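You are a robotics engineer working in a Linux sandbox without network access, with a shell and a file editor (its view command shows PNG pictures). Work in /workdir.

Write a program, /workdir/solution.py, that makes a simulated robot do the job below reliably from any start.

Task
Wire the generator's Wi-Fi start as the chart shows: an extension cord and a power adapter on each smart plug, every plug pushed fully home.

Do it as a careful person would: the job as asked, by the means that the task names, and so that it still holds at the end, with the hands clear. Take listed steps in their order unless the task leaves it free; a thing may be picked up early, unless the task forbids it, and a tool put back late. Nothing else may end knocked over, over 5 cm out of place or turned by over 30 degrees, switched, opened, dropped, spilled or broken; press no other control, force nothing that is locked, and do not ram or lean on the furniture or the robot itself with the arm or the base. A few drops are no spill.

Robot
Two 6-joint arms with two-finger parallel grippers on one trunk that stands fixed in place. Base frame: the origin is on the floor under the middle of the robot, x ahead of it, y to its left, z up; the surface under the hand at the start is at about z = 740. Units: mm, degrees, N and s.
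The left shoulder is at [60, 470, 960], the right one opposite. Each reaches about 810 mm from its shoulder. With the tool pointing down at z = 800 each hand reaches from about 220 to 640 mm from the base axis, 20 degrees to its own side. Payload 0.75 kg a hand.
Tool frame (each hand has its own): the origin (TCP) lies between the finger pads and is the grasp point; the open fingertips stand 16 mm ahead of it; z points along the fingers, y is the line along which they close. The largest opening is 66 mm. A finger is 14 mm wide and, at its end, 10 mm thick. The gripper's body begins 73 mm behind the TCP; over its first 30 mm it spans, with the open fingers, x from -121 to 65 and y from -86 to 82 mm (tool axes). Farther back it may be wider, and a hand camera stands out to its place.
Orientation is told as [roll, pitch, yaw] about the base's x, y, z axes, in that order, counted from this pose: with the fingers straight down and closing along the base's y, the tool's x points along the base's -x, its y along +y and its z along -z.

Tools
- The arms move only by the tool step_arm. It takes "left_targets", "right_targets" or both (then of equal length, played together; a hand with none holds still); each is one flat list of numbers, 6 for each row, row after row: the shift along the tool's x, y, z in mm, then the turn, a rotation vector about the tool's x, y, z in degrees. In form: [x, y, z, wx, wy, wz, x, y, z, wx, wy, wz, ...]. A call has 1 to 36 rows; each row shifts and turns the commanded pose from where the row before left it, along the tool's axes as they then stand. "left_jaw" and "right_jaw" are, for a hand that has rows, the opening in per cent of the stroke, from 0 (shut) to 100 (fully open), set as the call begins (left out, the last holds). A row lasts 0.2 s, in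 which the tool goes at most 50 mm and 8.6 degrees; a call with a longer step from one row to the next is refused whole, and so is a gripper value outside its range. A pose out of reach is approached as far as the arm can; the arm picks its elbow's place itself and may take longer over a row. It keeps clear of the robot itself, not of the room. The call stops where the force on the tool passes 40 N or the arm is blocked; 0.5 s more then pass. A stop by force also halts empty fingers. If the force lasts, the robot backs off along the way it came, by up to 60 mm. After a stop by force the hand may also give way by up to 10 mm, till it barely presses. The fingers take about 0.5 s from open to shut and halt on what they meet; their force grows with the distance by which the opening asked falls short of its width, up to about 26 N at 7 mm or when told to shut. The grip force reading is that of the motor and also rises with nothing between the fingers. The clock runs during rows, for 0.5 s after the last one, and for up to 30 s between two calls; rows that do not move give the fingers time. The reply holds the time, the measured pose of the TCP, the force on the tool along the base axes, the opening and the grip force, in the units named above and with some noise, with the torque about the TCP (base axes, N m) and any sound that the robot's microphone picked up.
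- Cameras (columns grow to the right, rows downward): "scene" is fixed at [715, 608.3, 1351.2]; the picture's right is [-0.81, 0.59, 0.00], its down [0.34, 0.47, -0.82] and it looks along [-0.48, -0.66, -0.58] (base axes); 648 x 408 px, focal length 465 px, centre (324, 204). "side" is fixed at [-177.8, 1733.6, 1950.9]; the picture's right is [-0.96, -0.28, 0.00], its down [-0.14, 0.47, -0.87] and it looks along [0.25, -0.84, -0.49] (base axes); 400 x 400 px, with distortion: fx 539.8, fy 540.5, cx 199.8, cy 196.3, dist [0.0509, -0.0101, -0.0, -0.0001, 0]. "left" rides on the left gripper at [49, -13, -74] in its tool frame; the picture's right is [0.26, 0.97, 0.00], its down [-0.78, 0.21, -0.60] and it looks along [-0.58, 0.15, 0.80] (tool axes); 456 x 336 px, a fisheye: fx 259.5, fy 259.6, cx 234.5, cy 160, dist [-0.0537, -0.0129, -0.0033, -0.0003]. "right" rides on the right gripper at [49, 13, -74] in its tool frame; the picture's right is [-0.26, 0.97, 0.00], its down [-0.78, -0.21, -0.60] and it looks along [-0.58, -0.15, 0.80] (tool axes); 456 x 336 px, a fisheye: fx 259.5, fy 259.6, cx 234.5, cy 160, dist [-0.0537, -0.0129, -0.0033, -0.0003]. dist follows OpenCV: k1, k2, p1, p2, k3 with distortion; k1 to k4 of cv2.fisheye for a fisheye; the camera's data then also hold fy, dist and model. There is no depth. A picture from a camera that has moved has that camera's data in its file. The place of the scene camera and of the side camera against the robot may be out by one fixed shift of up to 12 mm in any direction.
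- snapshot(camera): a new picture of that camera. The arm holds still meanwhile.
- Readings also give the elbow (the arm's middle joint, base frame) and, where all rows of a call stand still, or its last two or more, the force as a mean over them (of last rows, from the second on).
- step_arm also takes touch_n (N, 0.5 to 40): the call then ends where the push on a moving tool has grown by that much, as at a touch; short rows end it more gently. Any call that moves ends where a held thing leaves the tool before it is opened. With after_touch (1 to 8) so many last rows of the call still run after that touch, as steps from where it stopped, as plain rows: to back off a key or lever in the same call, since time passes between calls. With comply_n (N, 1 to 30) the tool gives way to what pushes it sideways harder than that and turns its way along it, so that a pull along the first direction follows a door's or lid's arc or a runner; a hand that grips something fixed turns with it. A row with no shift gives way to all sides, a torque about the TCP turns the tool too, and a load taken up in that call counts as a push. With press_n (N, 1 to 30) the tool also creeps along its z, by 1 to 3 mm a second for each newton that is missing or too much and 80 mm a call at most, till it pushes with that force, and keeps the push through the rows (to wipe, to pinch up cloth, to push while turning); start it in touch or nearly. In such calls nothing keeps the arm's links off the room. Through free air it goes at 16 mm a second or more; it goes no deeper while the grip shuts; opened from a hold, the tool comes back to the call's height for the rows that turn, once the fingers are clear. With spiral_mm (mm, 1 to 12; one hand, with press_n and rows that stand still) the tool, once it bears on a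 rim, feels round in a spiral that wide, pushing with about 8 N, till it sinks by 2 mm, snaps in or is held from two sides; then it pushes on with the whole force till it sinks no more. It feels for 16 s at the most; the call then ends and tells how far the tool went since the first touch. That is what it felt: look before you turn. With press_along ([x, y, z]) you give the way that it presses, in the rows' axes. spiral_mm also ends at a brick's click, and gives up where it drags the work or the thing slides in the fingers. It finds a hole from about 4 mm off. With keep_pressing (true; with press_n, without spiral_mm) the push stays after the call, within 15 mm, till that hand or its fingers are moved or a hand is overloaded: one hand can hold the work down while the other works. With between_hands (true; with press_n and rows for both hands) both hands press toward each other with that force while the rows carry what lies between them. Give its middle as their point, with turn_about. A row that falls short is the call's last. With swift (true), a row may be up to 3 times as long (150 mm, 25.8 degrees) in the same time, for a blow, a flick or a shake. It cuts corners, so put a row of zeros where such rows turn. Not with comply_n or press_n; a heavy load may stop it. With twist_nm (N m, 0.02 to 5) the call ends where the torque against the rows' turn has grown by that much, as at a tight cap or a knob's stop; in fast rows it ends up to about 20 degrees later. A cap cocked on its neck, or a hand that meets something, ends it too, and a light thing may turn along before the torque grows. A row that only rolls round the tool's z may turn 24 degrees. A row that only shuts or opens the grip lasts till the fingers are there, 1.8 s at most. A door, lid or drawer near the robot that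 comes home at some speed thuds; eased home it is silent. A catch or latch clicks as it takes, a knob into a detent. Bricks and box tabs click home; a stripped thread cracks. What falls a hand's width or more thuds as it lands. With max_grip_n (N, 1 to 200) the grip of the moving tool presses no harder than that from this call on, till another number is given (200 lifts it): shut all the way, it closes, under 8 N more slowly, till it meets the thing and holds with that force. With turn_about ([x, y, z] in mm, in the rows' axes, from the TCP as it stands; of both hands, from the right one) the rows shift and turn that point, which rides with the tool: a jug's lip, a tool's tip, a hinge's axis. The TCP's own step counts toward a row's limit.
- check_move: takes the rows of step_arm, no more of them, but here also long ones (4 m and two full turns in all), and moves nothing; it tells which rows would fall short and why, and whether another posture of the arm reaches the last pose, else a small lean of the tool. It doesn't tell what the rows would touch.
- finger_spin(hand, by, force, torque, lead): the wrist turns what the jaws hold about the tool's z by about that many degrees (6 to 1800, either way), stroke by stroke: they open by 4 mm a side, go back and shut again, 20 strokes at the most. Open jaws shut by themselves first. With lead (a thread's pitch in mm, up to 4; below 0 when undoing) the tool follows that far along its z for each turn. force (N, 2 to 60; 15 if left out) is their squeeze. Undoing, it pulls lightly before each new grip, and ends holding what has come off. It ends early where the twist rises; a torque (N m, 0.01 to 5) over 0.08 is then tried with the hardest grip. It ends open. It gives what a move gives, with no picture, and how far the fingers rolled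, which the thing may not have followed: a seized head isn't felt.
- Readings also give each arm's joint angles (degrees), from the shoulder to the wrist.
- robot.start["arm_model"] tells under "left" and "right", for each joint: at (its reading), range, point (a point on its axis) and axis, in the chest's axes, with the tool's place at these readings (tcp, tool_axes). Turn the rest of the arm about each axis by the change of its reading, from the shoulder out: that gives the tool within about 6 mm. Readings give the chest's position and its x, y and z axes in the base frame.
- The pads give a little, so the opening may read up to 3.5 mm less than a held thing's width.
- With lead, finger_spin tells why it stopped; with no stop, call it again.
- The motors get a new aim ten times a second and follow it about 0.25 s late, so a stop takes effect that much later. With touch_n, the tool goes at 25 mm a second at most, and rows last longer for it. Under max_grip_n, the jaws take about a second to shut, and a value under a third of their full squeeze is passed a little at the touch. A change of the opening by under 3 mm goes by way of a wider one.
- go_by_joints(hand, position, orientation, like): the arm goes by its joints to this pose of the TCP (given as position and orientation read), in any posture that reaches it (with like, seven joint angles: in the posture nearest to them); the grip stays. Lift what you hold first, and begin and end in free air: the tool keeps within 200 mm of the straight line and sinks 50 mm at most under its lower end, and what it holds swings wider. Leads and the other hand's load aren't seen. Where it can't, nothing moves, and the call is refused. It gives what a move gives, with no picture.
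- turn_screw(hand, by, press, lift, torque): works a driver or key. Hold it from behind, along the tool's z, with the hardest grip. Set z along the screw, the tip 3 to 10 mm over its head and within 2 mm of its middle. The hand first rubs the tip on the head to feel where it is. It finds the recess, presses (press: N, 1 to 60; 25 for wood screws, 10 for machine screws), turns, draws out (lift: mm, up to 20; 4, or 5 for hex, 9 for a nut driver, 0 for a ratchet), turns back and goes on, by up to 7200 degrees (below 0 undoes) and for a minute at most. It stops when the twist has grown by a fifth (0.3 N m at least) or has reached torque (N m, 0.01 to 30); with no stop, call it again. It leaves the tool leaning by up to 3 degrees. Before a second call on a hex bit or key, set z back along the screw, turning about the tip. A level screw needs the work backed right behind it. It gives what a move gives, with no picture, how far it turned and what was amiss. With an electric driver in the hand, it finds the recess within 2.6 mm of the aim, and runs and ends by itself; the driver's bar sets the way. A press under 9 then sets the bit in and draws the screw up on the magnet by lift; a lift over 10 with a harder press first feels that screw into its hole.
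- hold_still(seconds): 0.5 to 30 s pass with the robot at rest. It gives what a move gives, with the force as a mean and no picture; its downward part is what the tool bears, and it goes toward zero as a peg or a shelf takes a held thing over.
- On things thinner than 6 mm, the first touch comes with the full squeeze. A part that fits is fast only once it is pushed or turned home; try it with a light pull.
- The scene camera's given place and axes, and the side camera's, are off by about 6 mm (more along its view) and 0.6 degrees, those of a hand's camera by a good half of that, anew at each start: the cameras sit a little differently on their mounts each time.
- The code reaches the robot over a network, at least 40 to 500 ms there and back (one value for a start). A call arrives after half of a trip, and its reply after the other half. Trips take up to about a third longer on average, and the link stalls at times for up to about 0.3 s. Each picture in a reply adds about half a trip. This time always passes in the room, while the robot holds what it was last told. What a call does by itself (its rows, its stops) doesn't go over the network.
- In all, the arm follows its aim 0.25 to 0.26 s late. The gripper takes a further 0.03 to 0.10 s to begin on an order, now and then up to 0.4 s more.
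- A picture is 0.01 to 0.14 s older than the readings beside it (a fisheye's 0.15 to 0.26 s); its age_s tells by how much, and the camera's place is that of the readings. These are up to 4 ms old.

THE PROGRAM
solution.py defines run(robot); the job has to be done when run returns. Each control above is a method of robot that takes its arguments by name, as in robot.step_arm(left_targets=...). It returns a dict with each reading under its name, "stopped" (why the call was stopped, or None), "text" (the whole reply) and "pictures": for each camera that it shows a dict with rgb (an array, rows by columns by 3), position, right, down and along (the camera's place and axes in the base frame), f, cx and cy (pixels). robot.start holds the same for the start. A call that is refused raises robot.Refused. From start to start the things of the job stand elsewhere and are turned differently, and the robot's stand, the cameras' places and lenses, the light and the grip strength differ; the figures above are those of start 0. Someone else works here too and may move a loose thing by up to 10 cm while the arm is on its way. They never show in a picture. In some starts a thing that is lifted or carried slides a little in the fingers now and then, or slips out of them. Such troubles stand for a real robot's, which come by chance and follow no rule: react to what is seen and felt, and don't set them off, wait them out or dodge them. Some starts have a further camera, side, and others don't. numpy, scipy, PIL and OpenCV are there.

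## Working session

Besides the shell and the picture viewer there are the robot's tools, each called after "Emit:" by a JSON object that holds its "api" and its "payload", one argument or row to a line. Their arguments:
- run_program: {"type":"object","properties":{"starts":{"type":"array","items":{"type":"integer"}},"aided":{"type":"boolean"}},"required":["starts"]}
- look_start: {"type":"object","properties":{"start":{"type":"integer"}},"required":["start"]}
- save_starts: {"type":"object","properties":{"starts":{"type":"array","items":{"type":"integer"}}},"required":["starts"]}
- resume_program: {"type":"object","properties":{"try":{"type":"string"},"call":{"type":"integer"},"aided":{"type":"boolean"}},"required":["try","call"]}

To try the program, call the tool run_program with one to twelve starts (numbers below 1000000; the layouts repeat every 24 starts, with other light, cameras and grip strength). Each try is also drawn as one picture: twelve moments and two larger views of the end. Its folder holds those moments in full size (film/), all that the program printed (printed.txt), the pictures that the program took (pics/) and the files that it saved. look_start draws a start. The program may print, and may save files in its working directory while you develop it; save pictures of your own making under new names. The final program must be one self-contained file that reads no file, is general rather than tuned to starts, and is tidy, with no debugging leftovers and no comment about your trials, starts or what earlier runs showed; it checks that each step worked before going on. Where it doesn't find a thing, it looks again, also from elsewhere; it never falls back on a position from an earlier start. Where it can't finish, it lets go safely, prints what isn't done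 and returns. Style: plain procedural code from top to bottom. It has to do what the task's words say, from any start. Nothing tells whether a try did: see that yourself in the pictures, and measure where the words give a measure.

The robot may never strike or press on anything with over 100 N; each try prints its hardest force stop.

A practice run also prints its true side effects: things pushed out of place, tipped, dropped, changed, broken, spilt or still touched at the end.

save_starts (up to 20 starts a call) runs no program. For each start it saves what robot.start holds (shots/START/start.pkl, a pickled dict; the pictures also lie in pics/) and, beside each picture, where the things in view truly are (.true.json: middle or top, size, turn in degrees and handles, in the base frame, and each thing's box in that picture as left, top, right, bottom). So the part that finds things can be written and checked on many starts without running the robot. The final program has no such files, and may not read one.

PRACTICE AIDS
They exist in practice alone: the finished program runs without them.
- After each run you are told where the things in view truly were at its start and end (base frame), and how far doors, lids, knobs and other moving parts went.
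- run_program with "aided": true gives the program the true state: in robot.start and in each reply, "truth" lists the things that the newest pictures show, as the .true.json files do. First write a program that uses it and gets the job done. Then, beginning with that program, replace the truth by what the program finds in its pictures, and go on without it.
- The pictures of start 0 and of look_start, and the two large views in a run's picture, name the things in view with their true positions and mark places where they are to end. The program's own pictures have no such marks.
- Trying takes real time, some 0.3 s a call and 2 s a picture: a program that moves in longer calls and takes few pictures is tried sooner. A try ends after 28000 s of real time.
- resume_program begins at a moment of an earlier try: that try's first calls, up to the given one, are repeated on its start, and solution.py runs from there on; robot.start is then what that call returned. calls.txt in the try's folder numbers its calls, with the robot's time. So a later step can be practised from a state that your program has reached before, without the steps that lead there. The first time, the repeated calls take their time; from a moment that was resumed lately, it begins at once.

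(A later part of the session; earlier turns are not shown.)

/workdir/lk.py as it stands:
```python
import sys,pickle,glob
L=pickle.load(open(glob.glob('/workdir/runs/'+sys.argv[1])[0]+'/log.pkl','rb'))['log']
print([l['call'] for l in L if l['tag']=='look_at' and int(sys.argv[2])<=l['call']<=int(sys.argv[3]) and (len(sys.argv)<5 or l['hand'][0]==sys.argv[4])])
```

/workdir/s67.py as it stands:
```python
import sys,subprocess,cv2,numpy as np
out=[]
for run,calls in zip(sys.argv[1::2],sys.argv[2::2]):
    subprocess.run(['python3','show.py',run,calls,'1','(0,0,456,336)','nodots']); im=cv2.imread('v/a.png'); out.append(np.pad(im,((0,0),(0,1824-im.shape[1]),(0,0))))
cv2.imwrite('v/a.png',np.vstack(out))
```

View /workdir/v/a.png

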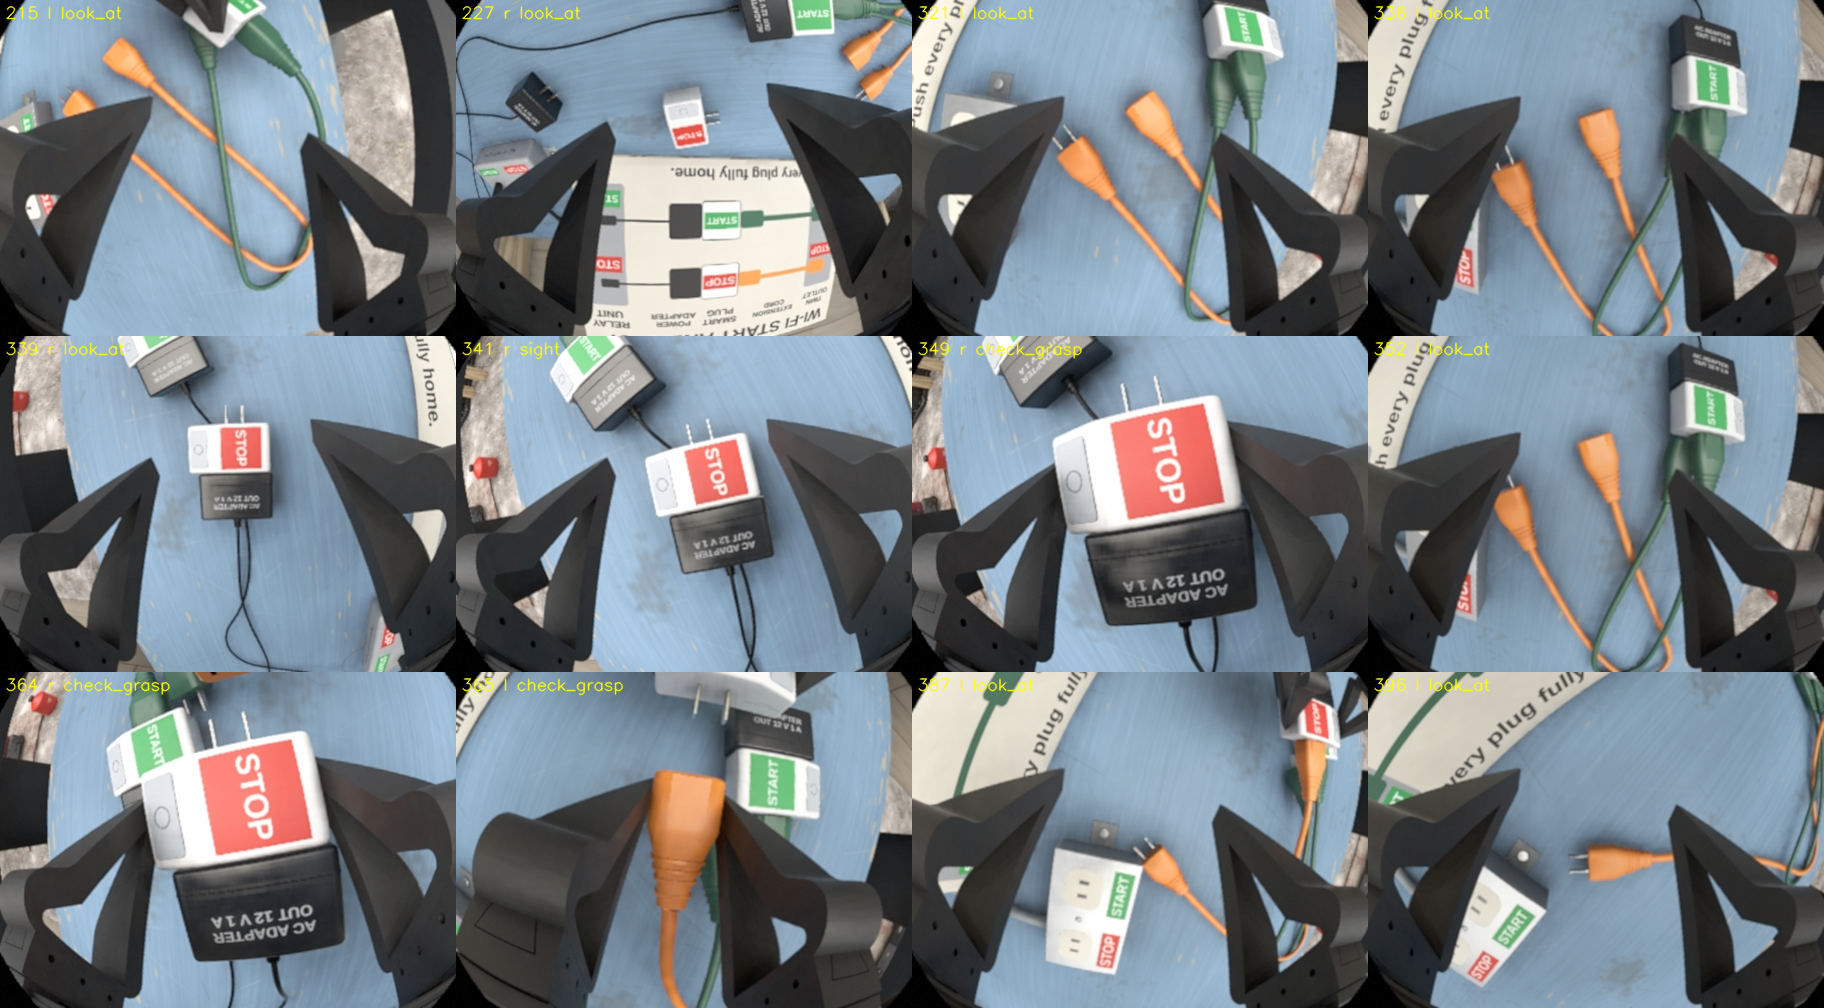

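```bash
cd /workdir && grep -E "join |put_down|TROUBLE|plug_into_box|take (left|right)|unbury|meet \[|heard: (pop|thud)" runs/043_start208/trace.txt | cut -c1-100 | sed 's/  */ /g' | sed -n '/join green socket/,$p' | head -64; python3 lk.py 043_start208 200 640; python3 s67.py 043_start192 '[238,326,339,358]' 043_start192 '[376,389,445,463]' 043_start192 '[481,494,533,535]' 043_start192 '[537,541,549,555]'
```

```text
 150 301 join green socket 0 green smart plug [0. 0. 0.]/180
 152 304 take left green socket G((-14, 0) f0 s0 t0) False
 159 316 put_down left [302. 114. 750.]/-88
 168 333 take right green smart plug G((-18.5, 5.1) f0 s0 t35) True
 179 351 take left green socket G((-14, 0) f0 s0 t35) True
 189 367 meet [302. 93. 798.]/-90 [297. 12. 795.]/90
 219 414 put_down right [447. 16. 756.]/75
 224 426 join red smart plug 180 STOP adapter [-37. 0. 0.]/0
 230 447 take right red smart plug G((-18.5, 22) f90 s12 t-35) False
 239 464 put_down right [569. 45. 756.]/128
 249 491 take right STOP adapter G((-18, 0) f0 s0 t35) True
 262 518 take left red smart plug G((-18.5, 5.1) f180 s0 t35) True
 272 538 meet [522. 16. 814.]/-90 [527. -66. 815.]/91
 290 562 TEXT ['heard: pop']
 314 601 TROUBLE the arm fell short
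 323 609 TROUBLE the STOP adapter is not seen at the red smart plug
 325 612 TROUBLE the STOP adapter is not seen in the fingers
 327 616 put_down right [ 446. -222. 755.]/112
 334 634 put_down left [555. 52. 756.]/115
 339 649 join red smart plug 180 STOP adapter [-37. 0. 0.]/0
 344 661 take right STOP adapter G((-18, 0) f0 s0 t29) True
 363 694 take left red smart plug G((-18.5, 5.1) f180 s0 t32) True
 372 712 meet [516. -21. 833.]/-78 [ 537. -101. 834.]/101
 394 747 TROUBLE stopped in row 2 (left hand): the arm was blocked (arm near the other arm); t
 405 764 TROUBLE stopped in row 3 (left hand): the arm was blocked (arm near the other arm); t
 416 782 TROUBLE stopped in row 3 (left hand): the arm was blocked (arm near the other arm); t
 427 800 TROUBLE stopped in row 3 (left hand): the arm was blocked (arm near the other arm); t
 433 809 put_down left [387. -97. 756.]/103
 438 821 join orange socket 0 red smart plug [0. 0. 0.]/180
 443 832 take right red smart plug G((-18.5, 5.1) f0 s0 t35) True
 456 854 take left orange socket G((-14, 0) f0 s0 t35) True
 464 867 TROUBLE stopped in row 1 (left hand): the force on the tool passed its limit at 40 N 
 466 870 put_down right [393. -94. 756.]/102
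 474 888 join orange socket 0 red smart plug [0. 0. 0.]/180
 479 899 take right red smart plug G((-18.5, 5.1) f0 s0 t35) True
 485 909 TROUBLE the red smart plug is not where it was
 489 917 join orange socket 0 red smart plug [0. 0. 0.]/180
 494 928 take right red smart plug G((-18.5, 5.1) f0 s0 t35) True
 505 946 take left orange socket G((-14, 0) f0 s0 t35) True
 515 962 meet [335. -9. 798.]/-103 [313. -85. 792.]/77
 540 1001 put_down right [ 319. -106. 756.]/108
 544 1010 plug_into_box orange plug outlet STOP
 547 1017 take left orange plug G((-40, 0) f180 s0 t-24) False
 554 1040 put_down left [357. -59. 750.]/-81
 560 1055 take left orange plug G((-14, 0) f0 s0 t35) True
 605 1140 plug_into_box green plug outlet START
 613 1153 TROUBLE the green plug is out of reach
 615 1171 plug_into_box green plug outlet START
 621 1180 TROUBLE the green plug is out of reach
 623 1202 plug_into_box green plug outlet START
 629 1210 TROUBLE the green plug is out of reach
 634 1239 TROUBLE the START barrel has come out of the relay
 650 1278 TROUBLE the orange plug is not seen in the fingers
 687 1347 plug_into_box START barrel relay START
 690 1356 take right START barrel G((-12, 0) f0 s0 t0) False
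 699 1377 put_down right [ 428. -237. 746.]/-124
 705 1392 take right START barrel G((-12, 0) f0 s0 t35) True
 731 1443 plug_into_box green plug outlet START
 740 1459 TROUBLE the green plug is out of reach
 742 1478 plug_into_box green plug outlet START
 748 1487 TROUBLE the green plug is out of reach
 750 1507 plug_into_box green plug outlet START
 760 1522 TROUBLE the green plug is out of reach
 762 1538 plug_into_box green plug outlet START
[218, 227, 230, 246, 249, 262, 341, 344, 363, 440, 443, 456, 476, 479, 491, 494, 505, 547, 560, 607, 609, 611, 613, 617, 619, 621, 625, 627, 629]
```

View /workdir/v/a.png

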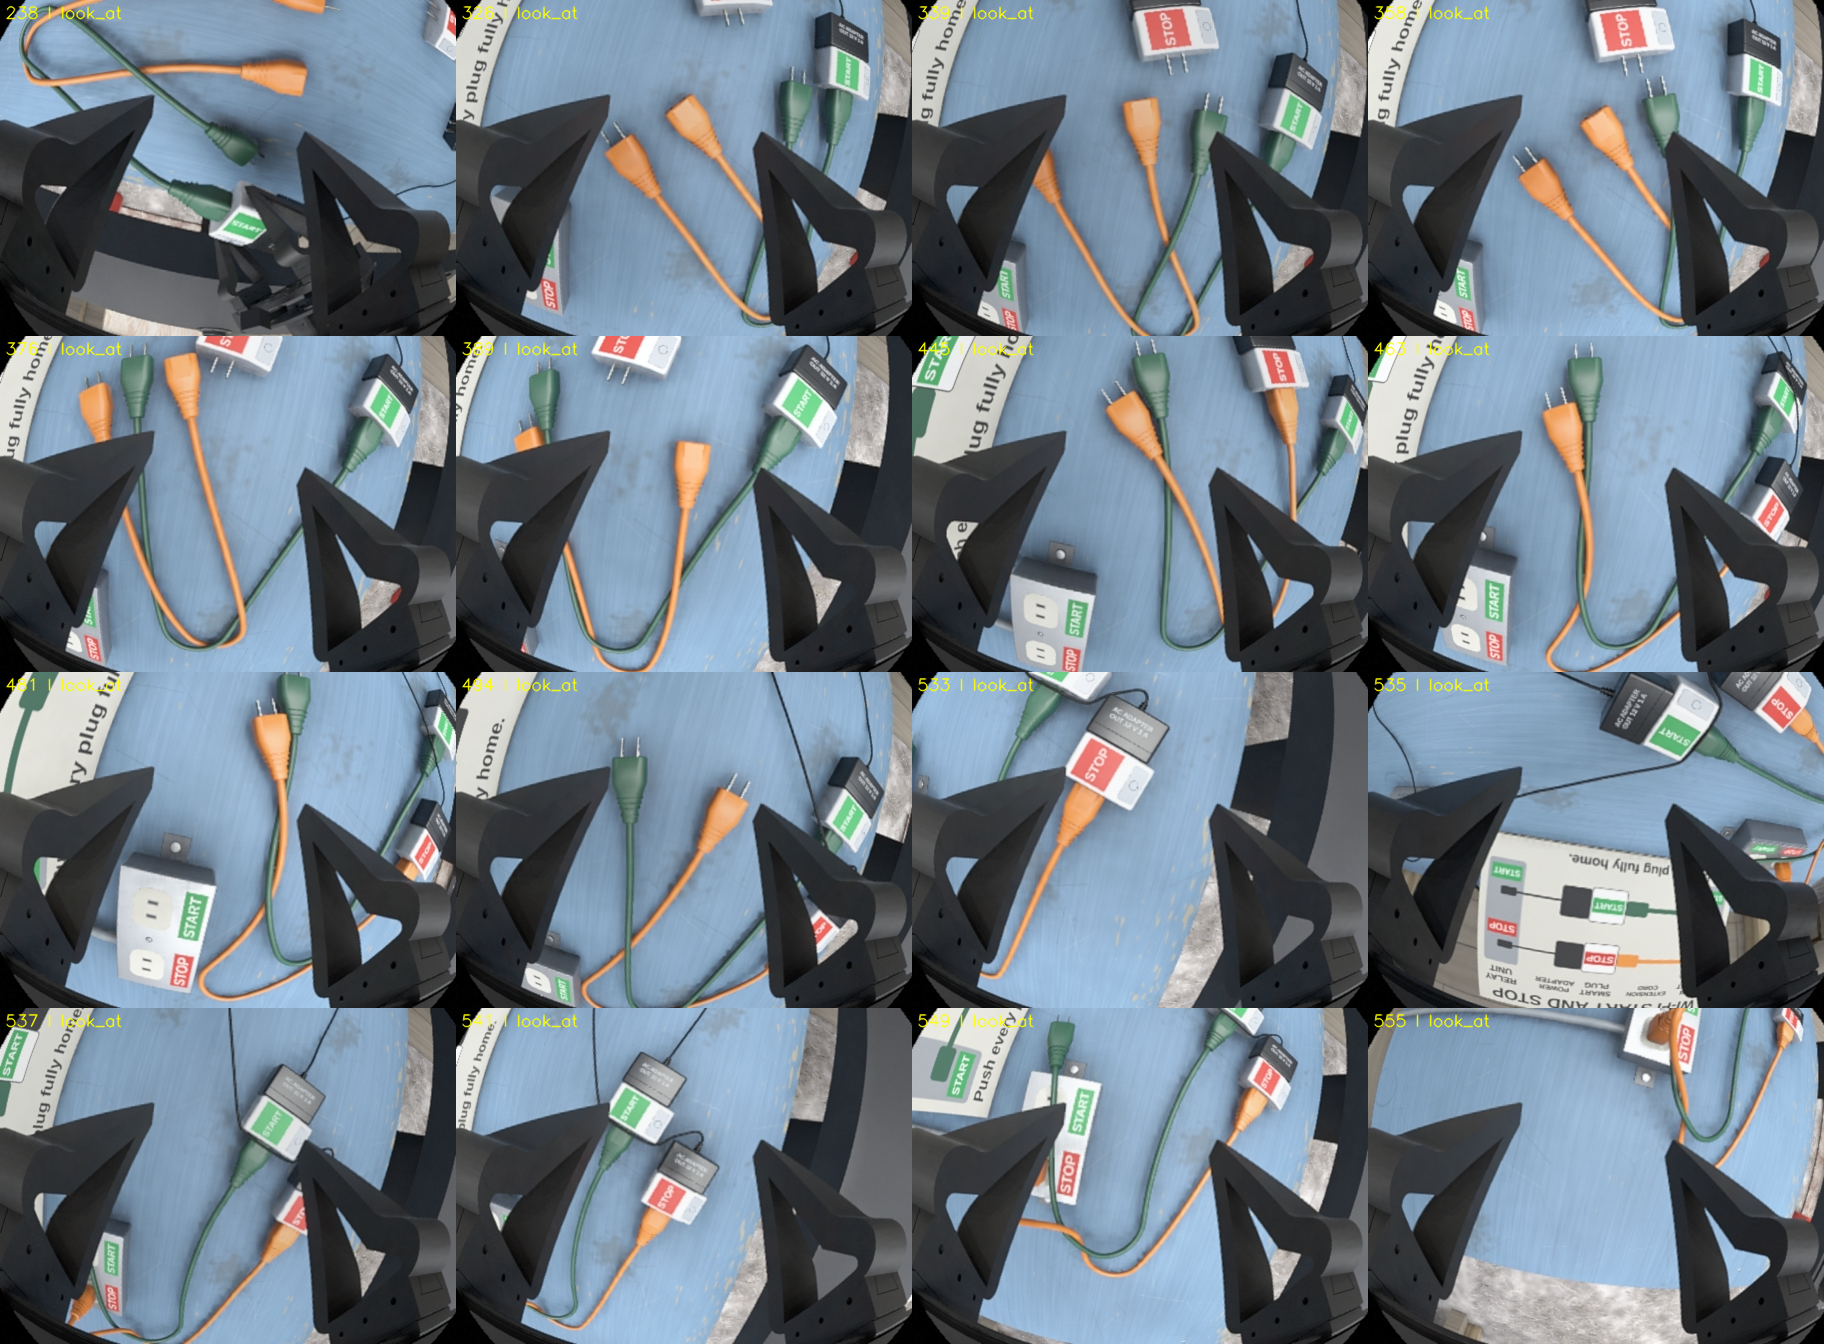

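```bash
cd /workdir; wc -l src/*.py; cat src/f_room.py
```

```text
   65 src/a_geom.py
  141 src/b_shapes.py
  235 src/c_vision.py
  130 src/d_detect.py
  223 src/e_arms.py
  226 src/f_room.py
  260 src/g_look.py
  442 src/h_handle.py
  293 src/i_insert.py
   57 src/j_run.py
 2072 total


# ---------------------------------------------------------------- what is where, and keeping clear of it

PLACES = {}  # each thing's pose
SEATS = {}  # for what is plugged in: its host, and its pose in the host's axes
LOOSE = set()  # what is in its socket, but perhaps not home
RELEASES = {}  # for a plug in a box: the tool's pose and its grasp as it let go
CORDS = {}  # for each colour, the cells of the grid where its cord was last seen
EDGES = {}  # of the bench
SNAGS = []  # where a fingertip came down on something unseen
FUMBLES = []  # holds that failed to move a thing
TRIED = []  # ways in which things were rearranged
LAID = []  # places to which a thing was moved, or where it could not be taken
CORD_GRID = np.dstack([GRID, np.full(GRID.shape[:2], BENCH + 3.5)])
PLATFORM = (-200, -600, BENCH), (185, 600, 840)
FIXTURES = {'outlet': 'left', 'relay': 'right'}  # the boxes, and the hand that serves each
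TABS = (-22, -86, -40), (4, 86, -32)  # by which a box is screwed down
TRAIL = (-170, -3, -8), (-50, 3, -2)  # where a cord runs behind its end
BEND = 280  # how far behind its ends a cord bends back
TOW = (.8, .2, 0, 0, 0, .8)  # the share of one end's shift and turn that a stiff cord passes on to its other end
LEAD_REACH, CORD_REACH = 500, 380  # how far an adapter's lead and an extension cord reach without strain


def kind_of(name):
    return name if name in SHAPES else name.split()[-1]


def family(name):
    """'cord', 'smart plug', 'adapter', 'barrel' or the name of a fixture."""
    kind = kind_of(name)
    return 'smart plug' if 'smart' in kind else 'cord' if ' ' in kind else kind


def members(name):
    """A thing and what is plugged into it, each with its pose in the thing's axes."""
    return [(name, np.eye(4))] + [(other, T) for other, (host, T) in SEATS.items() if host == name]


def cord_ends(name):
    return [(other, T) for other, T in members(name) if family(other) == 'cord']


def twin(end):
    """The other end of a cord."""
    return end.replace('plug', 'socket') if 'plug' in end else end.replace('socket', 'plug')


def loose_twins(name):
    return [twin(end) for end, _ in cord_ends(name) if twin(end) not in SEATS]


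def towed(other, name, T):
    """Where another thing gets to when this one is moved to T."""
    if other not in loose_twins(name):
        return PLACES[other]
    was, now = level(PLACES[twin(other)]), level(T @ dict(cord_ends(name))[twin(other)])
    return was @ step(offset(inverse(was) @ now) * TOW) @ inverse(was) @ PLACES[other]


def note_place(name, T):
    for other, inside in members(name):
        PLACES[other] = T @ inside


def tethered(name, T):
    """Whether a thing can lie at T without straining a lead or cord that is plugged in at its other end."""
    ties = [(inside, other.replace(near, far), reach)
            for near, far, reach in (('adapter', 'barrel', LEAD_REACH), ('socket', 'plug', CORD_REACH))
            for other, inside in members(name) if near in other]
    return all(length(carry(T @ inside, (-47, 0, 0)) - PLACES[end][:3, 3]) < reach
               for inside, end, reach in ties if end in SEATS)


def overhang(name, T):
    """How far the bend of a thing's cord sticks out over the bench's edge when the thing lies at T."""
    bends = [carry(T @ inside, (-BEND, 0, 0)) for _, inside in cord_ends(name)]
    return max([0] + [max(EDGES['near'] - x, y - EDGES['left']) for x, y, _ in bends])


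def dragging(name, T):
    """How badly a move to T drags a stiff cord about, by taking its end backward or very far."""
    shifts = [carry(inverse(PLACES[end]), (T @ inside)[:3, 3]) for end, inside in cord_ends(name)]
    return sum(1.5 * max(-shift[0], 0) + 3 * max(length(shift) - 130, 0) for shift in shifts)


def crosses(name, T):
    """Whether a move to T takes a cord's end onto or across the strand that leads to its other end."""
    for end, inside in cord_ends(name):
        bend = (carry(PLACES[end], (-BEND, 0, 0)) + carry(PLACES[twin(end)], (-BEND, 0, 0))) / 2
        strand = PLACES[twin(end)][:3, 3] - bend
        was, now = (np.cross(strand, U[:3, 3] - bend)[2] / length(strand) for U in (PLACES[end], T @ inside))
        if end.replace('socket', 'plug') not in SEATS and now * np.sign(was) < min(abs(was), 40) - 8:
            return True
    return False


def shape_of(name):
    """A thing's shape with what is plugged into it."""
    shape = SHAPES[kind_of(name)]
    if len(members(name)) == 1:
        return shape
    solids = [(carry(T, solid), mix) for other, T in members(name)
              for solid, mix in SHAPES[kind_of(other)]['solids'] if len(solid) > 4 or other == name]
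    hosts = members(name) if family(name) == 'smart plug' else members(name)[:1]
    return {**shape, 'solids': solids,
            'spots': [(tuple(carry(T, point).round(1)), material, sign) for other, T in hosts
                      for point, material, sign in SHAPES[kind_of(other)]['spots'] if sign > 0 and material != 'bench']}


def brick(low, high, count=(2, 2, 2)):
    return np.stack(np.meshgrid(*map(np.linspace, low, high, count)), -1).reshape(-1, 3)


@cache
def bounds(kind):
    """The corners of a simple solid around a kind of thing."""
    solids = [solid for solid, mix in SHAPES[kind]['solids'] if mix]
    return brick(np.vstack(solids).min(0), np.vstack(solids).max(0)) if solids else SHAPES[kind]['solids'][0][0]


def walls(points):
    """Twelve planes that bound a solid with up to eight corners."""
    return np.resize(ConvexHull(points).equations, (12, 4))


HAND_BLOCKS = [(np.eye(4), (-26, -86, -104), (26, 86, -73), (4, 14, 3)),
               (np.eye(4), (-33, -33, -235), (33, 33, -104), (3, 3, 7)),
               (pose((-88, 0, -114), (0, 27, 0)), (-30, -31, -29), (30, 31, 29), (7, 7, 6)),
               (pose((54, 0, -79)), (-24, -25, -12), (14, 25, 12), (4, 5, 3))]


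def finger_points(opening):
    return np.array([(x * (7 + (16 - z) / 3), side * (opening / 2 + y * (10 - min(z, 0) * .42)), z)
                     for z in range(16, -62, -6) for x in np.linspace(-1, 1, 7) for y in (0, .5, 1) for side in (-1, 1)
                     if y == 1 or abs(x) == 1])


@cache
def hand_points(opening):
    """Points all over the hand and between its fingertips, in the tool's axes."""
    between = brick((-5, -opening / 2, 4), (5, opening / 2, 10), (2, 7, 2))
    return np.vstack([finger_points(opening), between] + [carry(T, brick(*block)) for T, *block in HAND_BLOCKS])


def load_points(name):
    """Points all over a thing and what is plugged into it, in its own axes."""
    return np.vstack([carry(T, brick(bounds(kind_of(other))[0], bounds(kind_of(other))[-1], (5, 4, 3)))
                      for other, T in members(name)])


def laden_points(hand):
    """Points all over a hand and what it holds, in the tool's axes."""
    arm = ARMS[hand]
    points = hand_points(round(opening_now(hand)))
    return np.vstack([points, carry(arm['grasp'], load_points(arm['holds']))]) if arm['holds'] else points


def cord_points(skipped):
    """Points on the cords as last seen and on the leads of loose adapters, but not right behind a skipped end."""
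    result = SNAGS + [carry(T, (x, 0, -10)) for name, T in PLACES.items() for x in range(-140, -49, 3)
                      if family(name) == 'adapter' and name not in SEATS and name not in skipped]
    for colour, cells in CORDS.items():
        points = CORD_GRID[cells]
        for end in {colour + ' plug', colour + ' socket'} & set(skipped):
            x, y, _ = carry(inverse(level(PLACES[end])), points).T
            points = points[(abs(y) > 7) | (x > 0) | (x < TRAIL[0][0])]
        result.extend(points)
    return np.reshape(result, (-1, 3))


def obstacles(without=(), hands=(), shrink=0):
    """The things that lie about, except the named ones, and the given hands, as bounding planes; the cords as points.
    Loose things may be shrunk, to let the fingers nudge them aside."""
    skipped = [other for name in [*without, *(arm['holds'] for arm in ARMS.values())] if name
               for other, _ in members(name)]
    room = [walls(carry(T, bounds(kind_of(name)))) + (0, 0, 0, shrink * (' ' in name and name not in SEATS))
            for name, T in PLACES.items() if name not in skipped]
    room += [walls(brick(*PLATFORM))] + [walls(carry(PLACES[box], brick(*TABS))) for box in FIXTURES if box in PLACES]
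    for hand in hands:
        fingers_and_load = laden_points(hand)[laden_points(hand)[:, 2] > -65]
        blocks = [carry(T, brick(low, high)) for T, low, high, _ in HAND_BLOCKS]
        room += [walls(carry(tool_now(hand), points))
                 for points in blocks + [brick(fingers_and_load.min(0), fingers_and_load.max(0))]]
    return np.array(room), KDTree(cord_points(skipped) - (0, 0, shrink / 2))


def outside(points, solids):
    """The least distance from the points to solids given by their planes; below zero inside one."""
    return (solids.reshape(-1, 4) @ np.c_[points, np.ones(len(points))].T).reshape(len(solids), 12, -1).max(1).min()


def clearance(points, room):
    solids, cords = room
    to_cords = cords.query(points[points[:, 2] < BENCH + 35], distance_upper_bound=32)[0]
    return to_cords.min(initial=outside(points, solids))


def ease(hand, poses, points, room, floor=3):
    """How freely a hand takes all these poses: 1 with room to spare, below 0 not at all."""
    joints = [solve(hand, T) for T in poses]
    result = min(1, min(map(slack, joints)) / 12, 3 - np.ptp(joints, axis=0).max() / 20)
    floor = np.where(points[:, 2] < -65, max(floor, 2), floor)
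    for T in poses:
        if result > 0:
            placed = carry(T, points)
            result = min(result, (clearance(placed, room) - 2) / 10, ((placed[:, 2] - floor).min() - BENCH) * 10)
    return result


def travel(hand, goal, pace=35, **options):
    """Goes to a tool pose up, over and down, as low as keeps clear of everything."""
    room, points, start = obstacles(hands=[OTHER[hand]]), laden_points(hand), tool_now(hand)
    routes = []
    for rise in (0, 30, 60, 100, 150):
        top = min(start[2, 3], goal[2, 3]) + rise
        first, last = (raised(T, max(0, top - T[2, 3])) for T in (start, goal))
        over = [solve(hand, first), solve(hand, last)]
        path = divide(hand, over, 20)
        gaps = [min(clearance(placed, room), placed[:, 2].min() - BENCH)
                for placed in (carry(forward(hand, q), points) for q in path)]
        if rise == 0 or min(map(slack, over)) > -8:
            routes.append((min(min(gaps), 22) - rise / 25,
                           line(hand, start, first)[:int(top - start[2, 3] > 1) * 99] + over[1:]
                           + line(hand, last, goal)[:int(top - goal[2, 3] > 1) * 99]))
    follow(hand, max(routes, key=lambda route: route[0])[1], pace, **options)
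```

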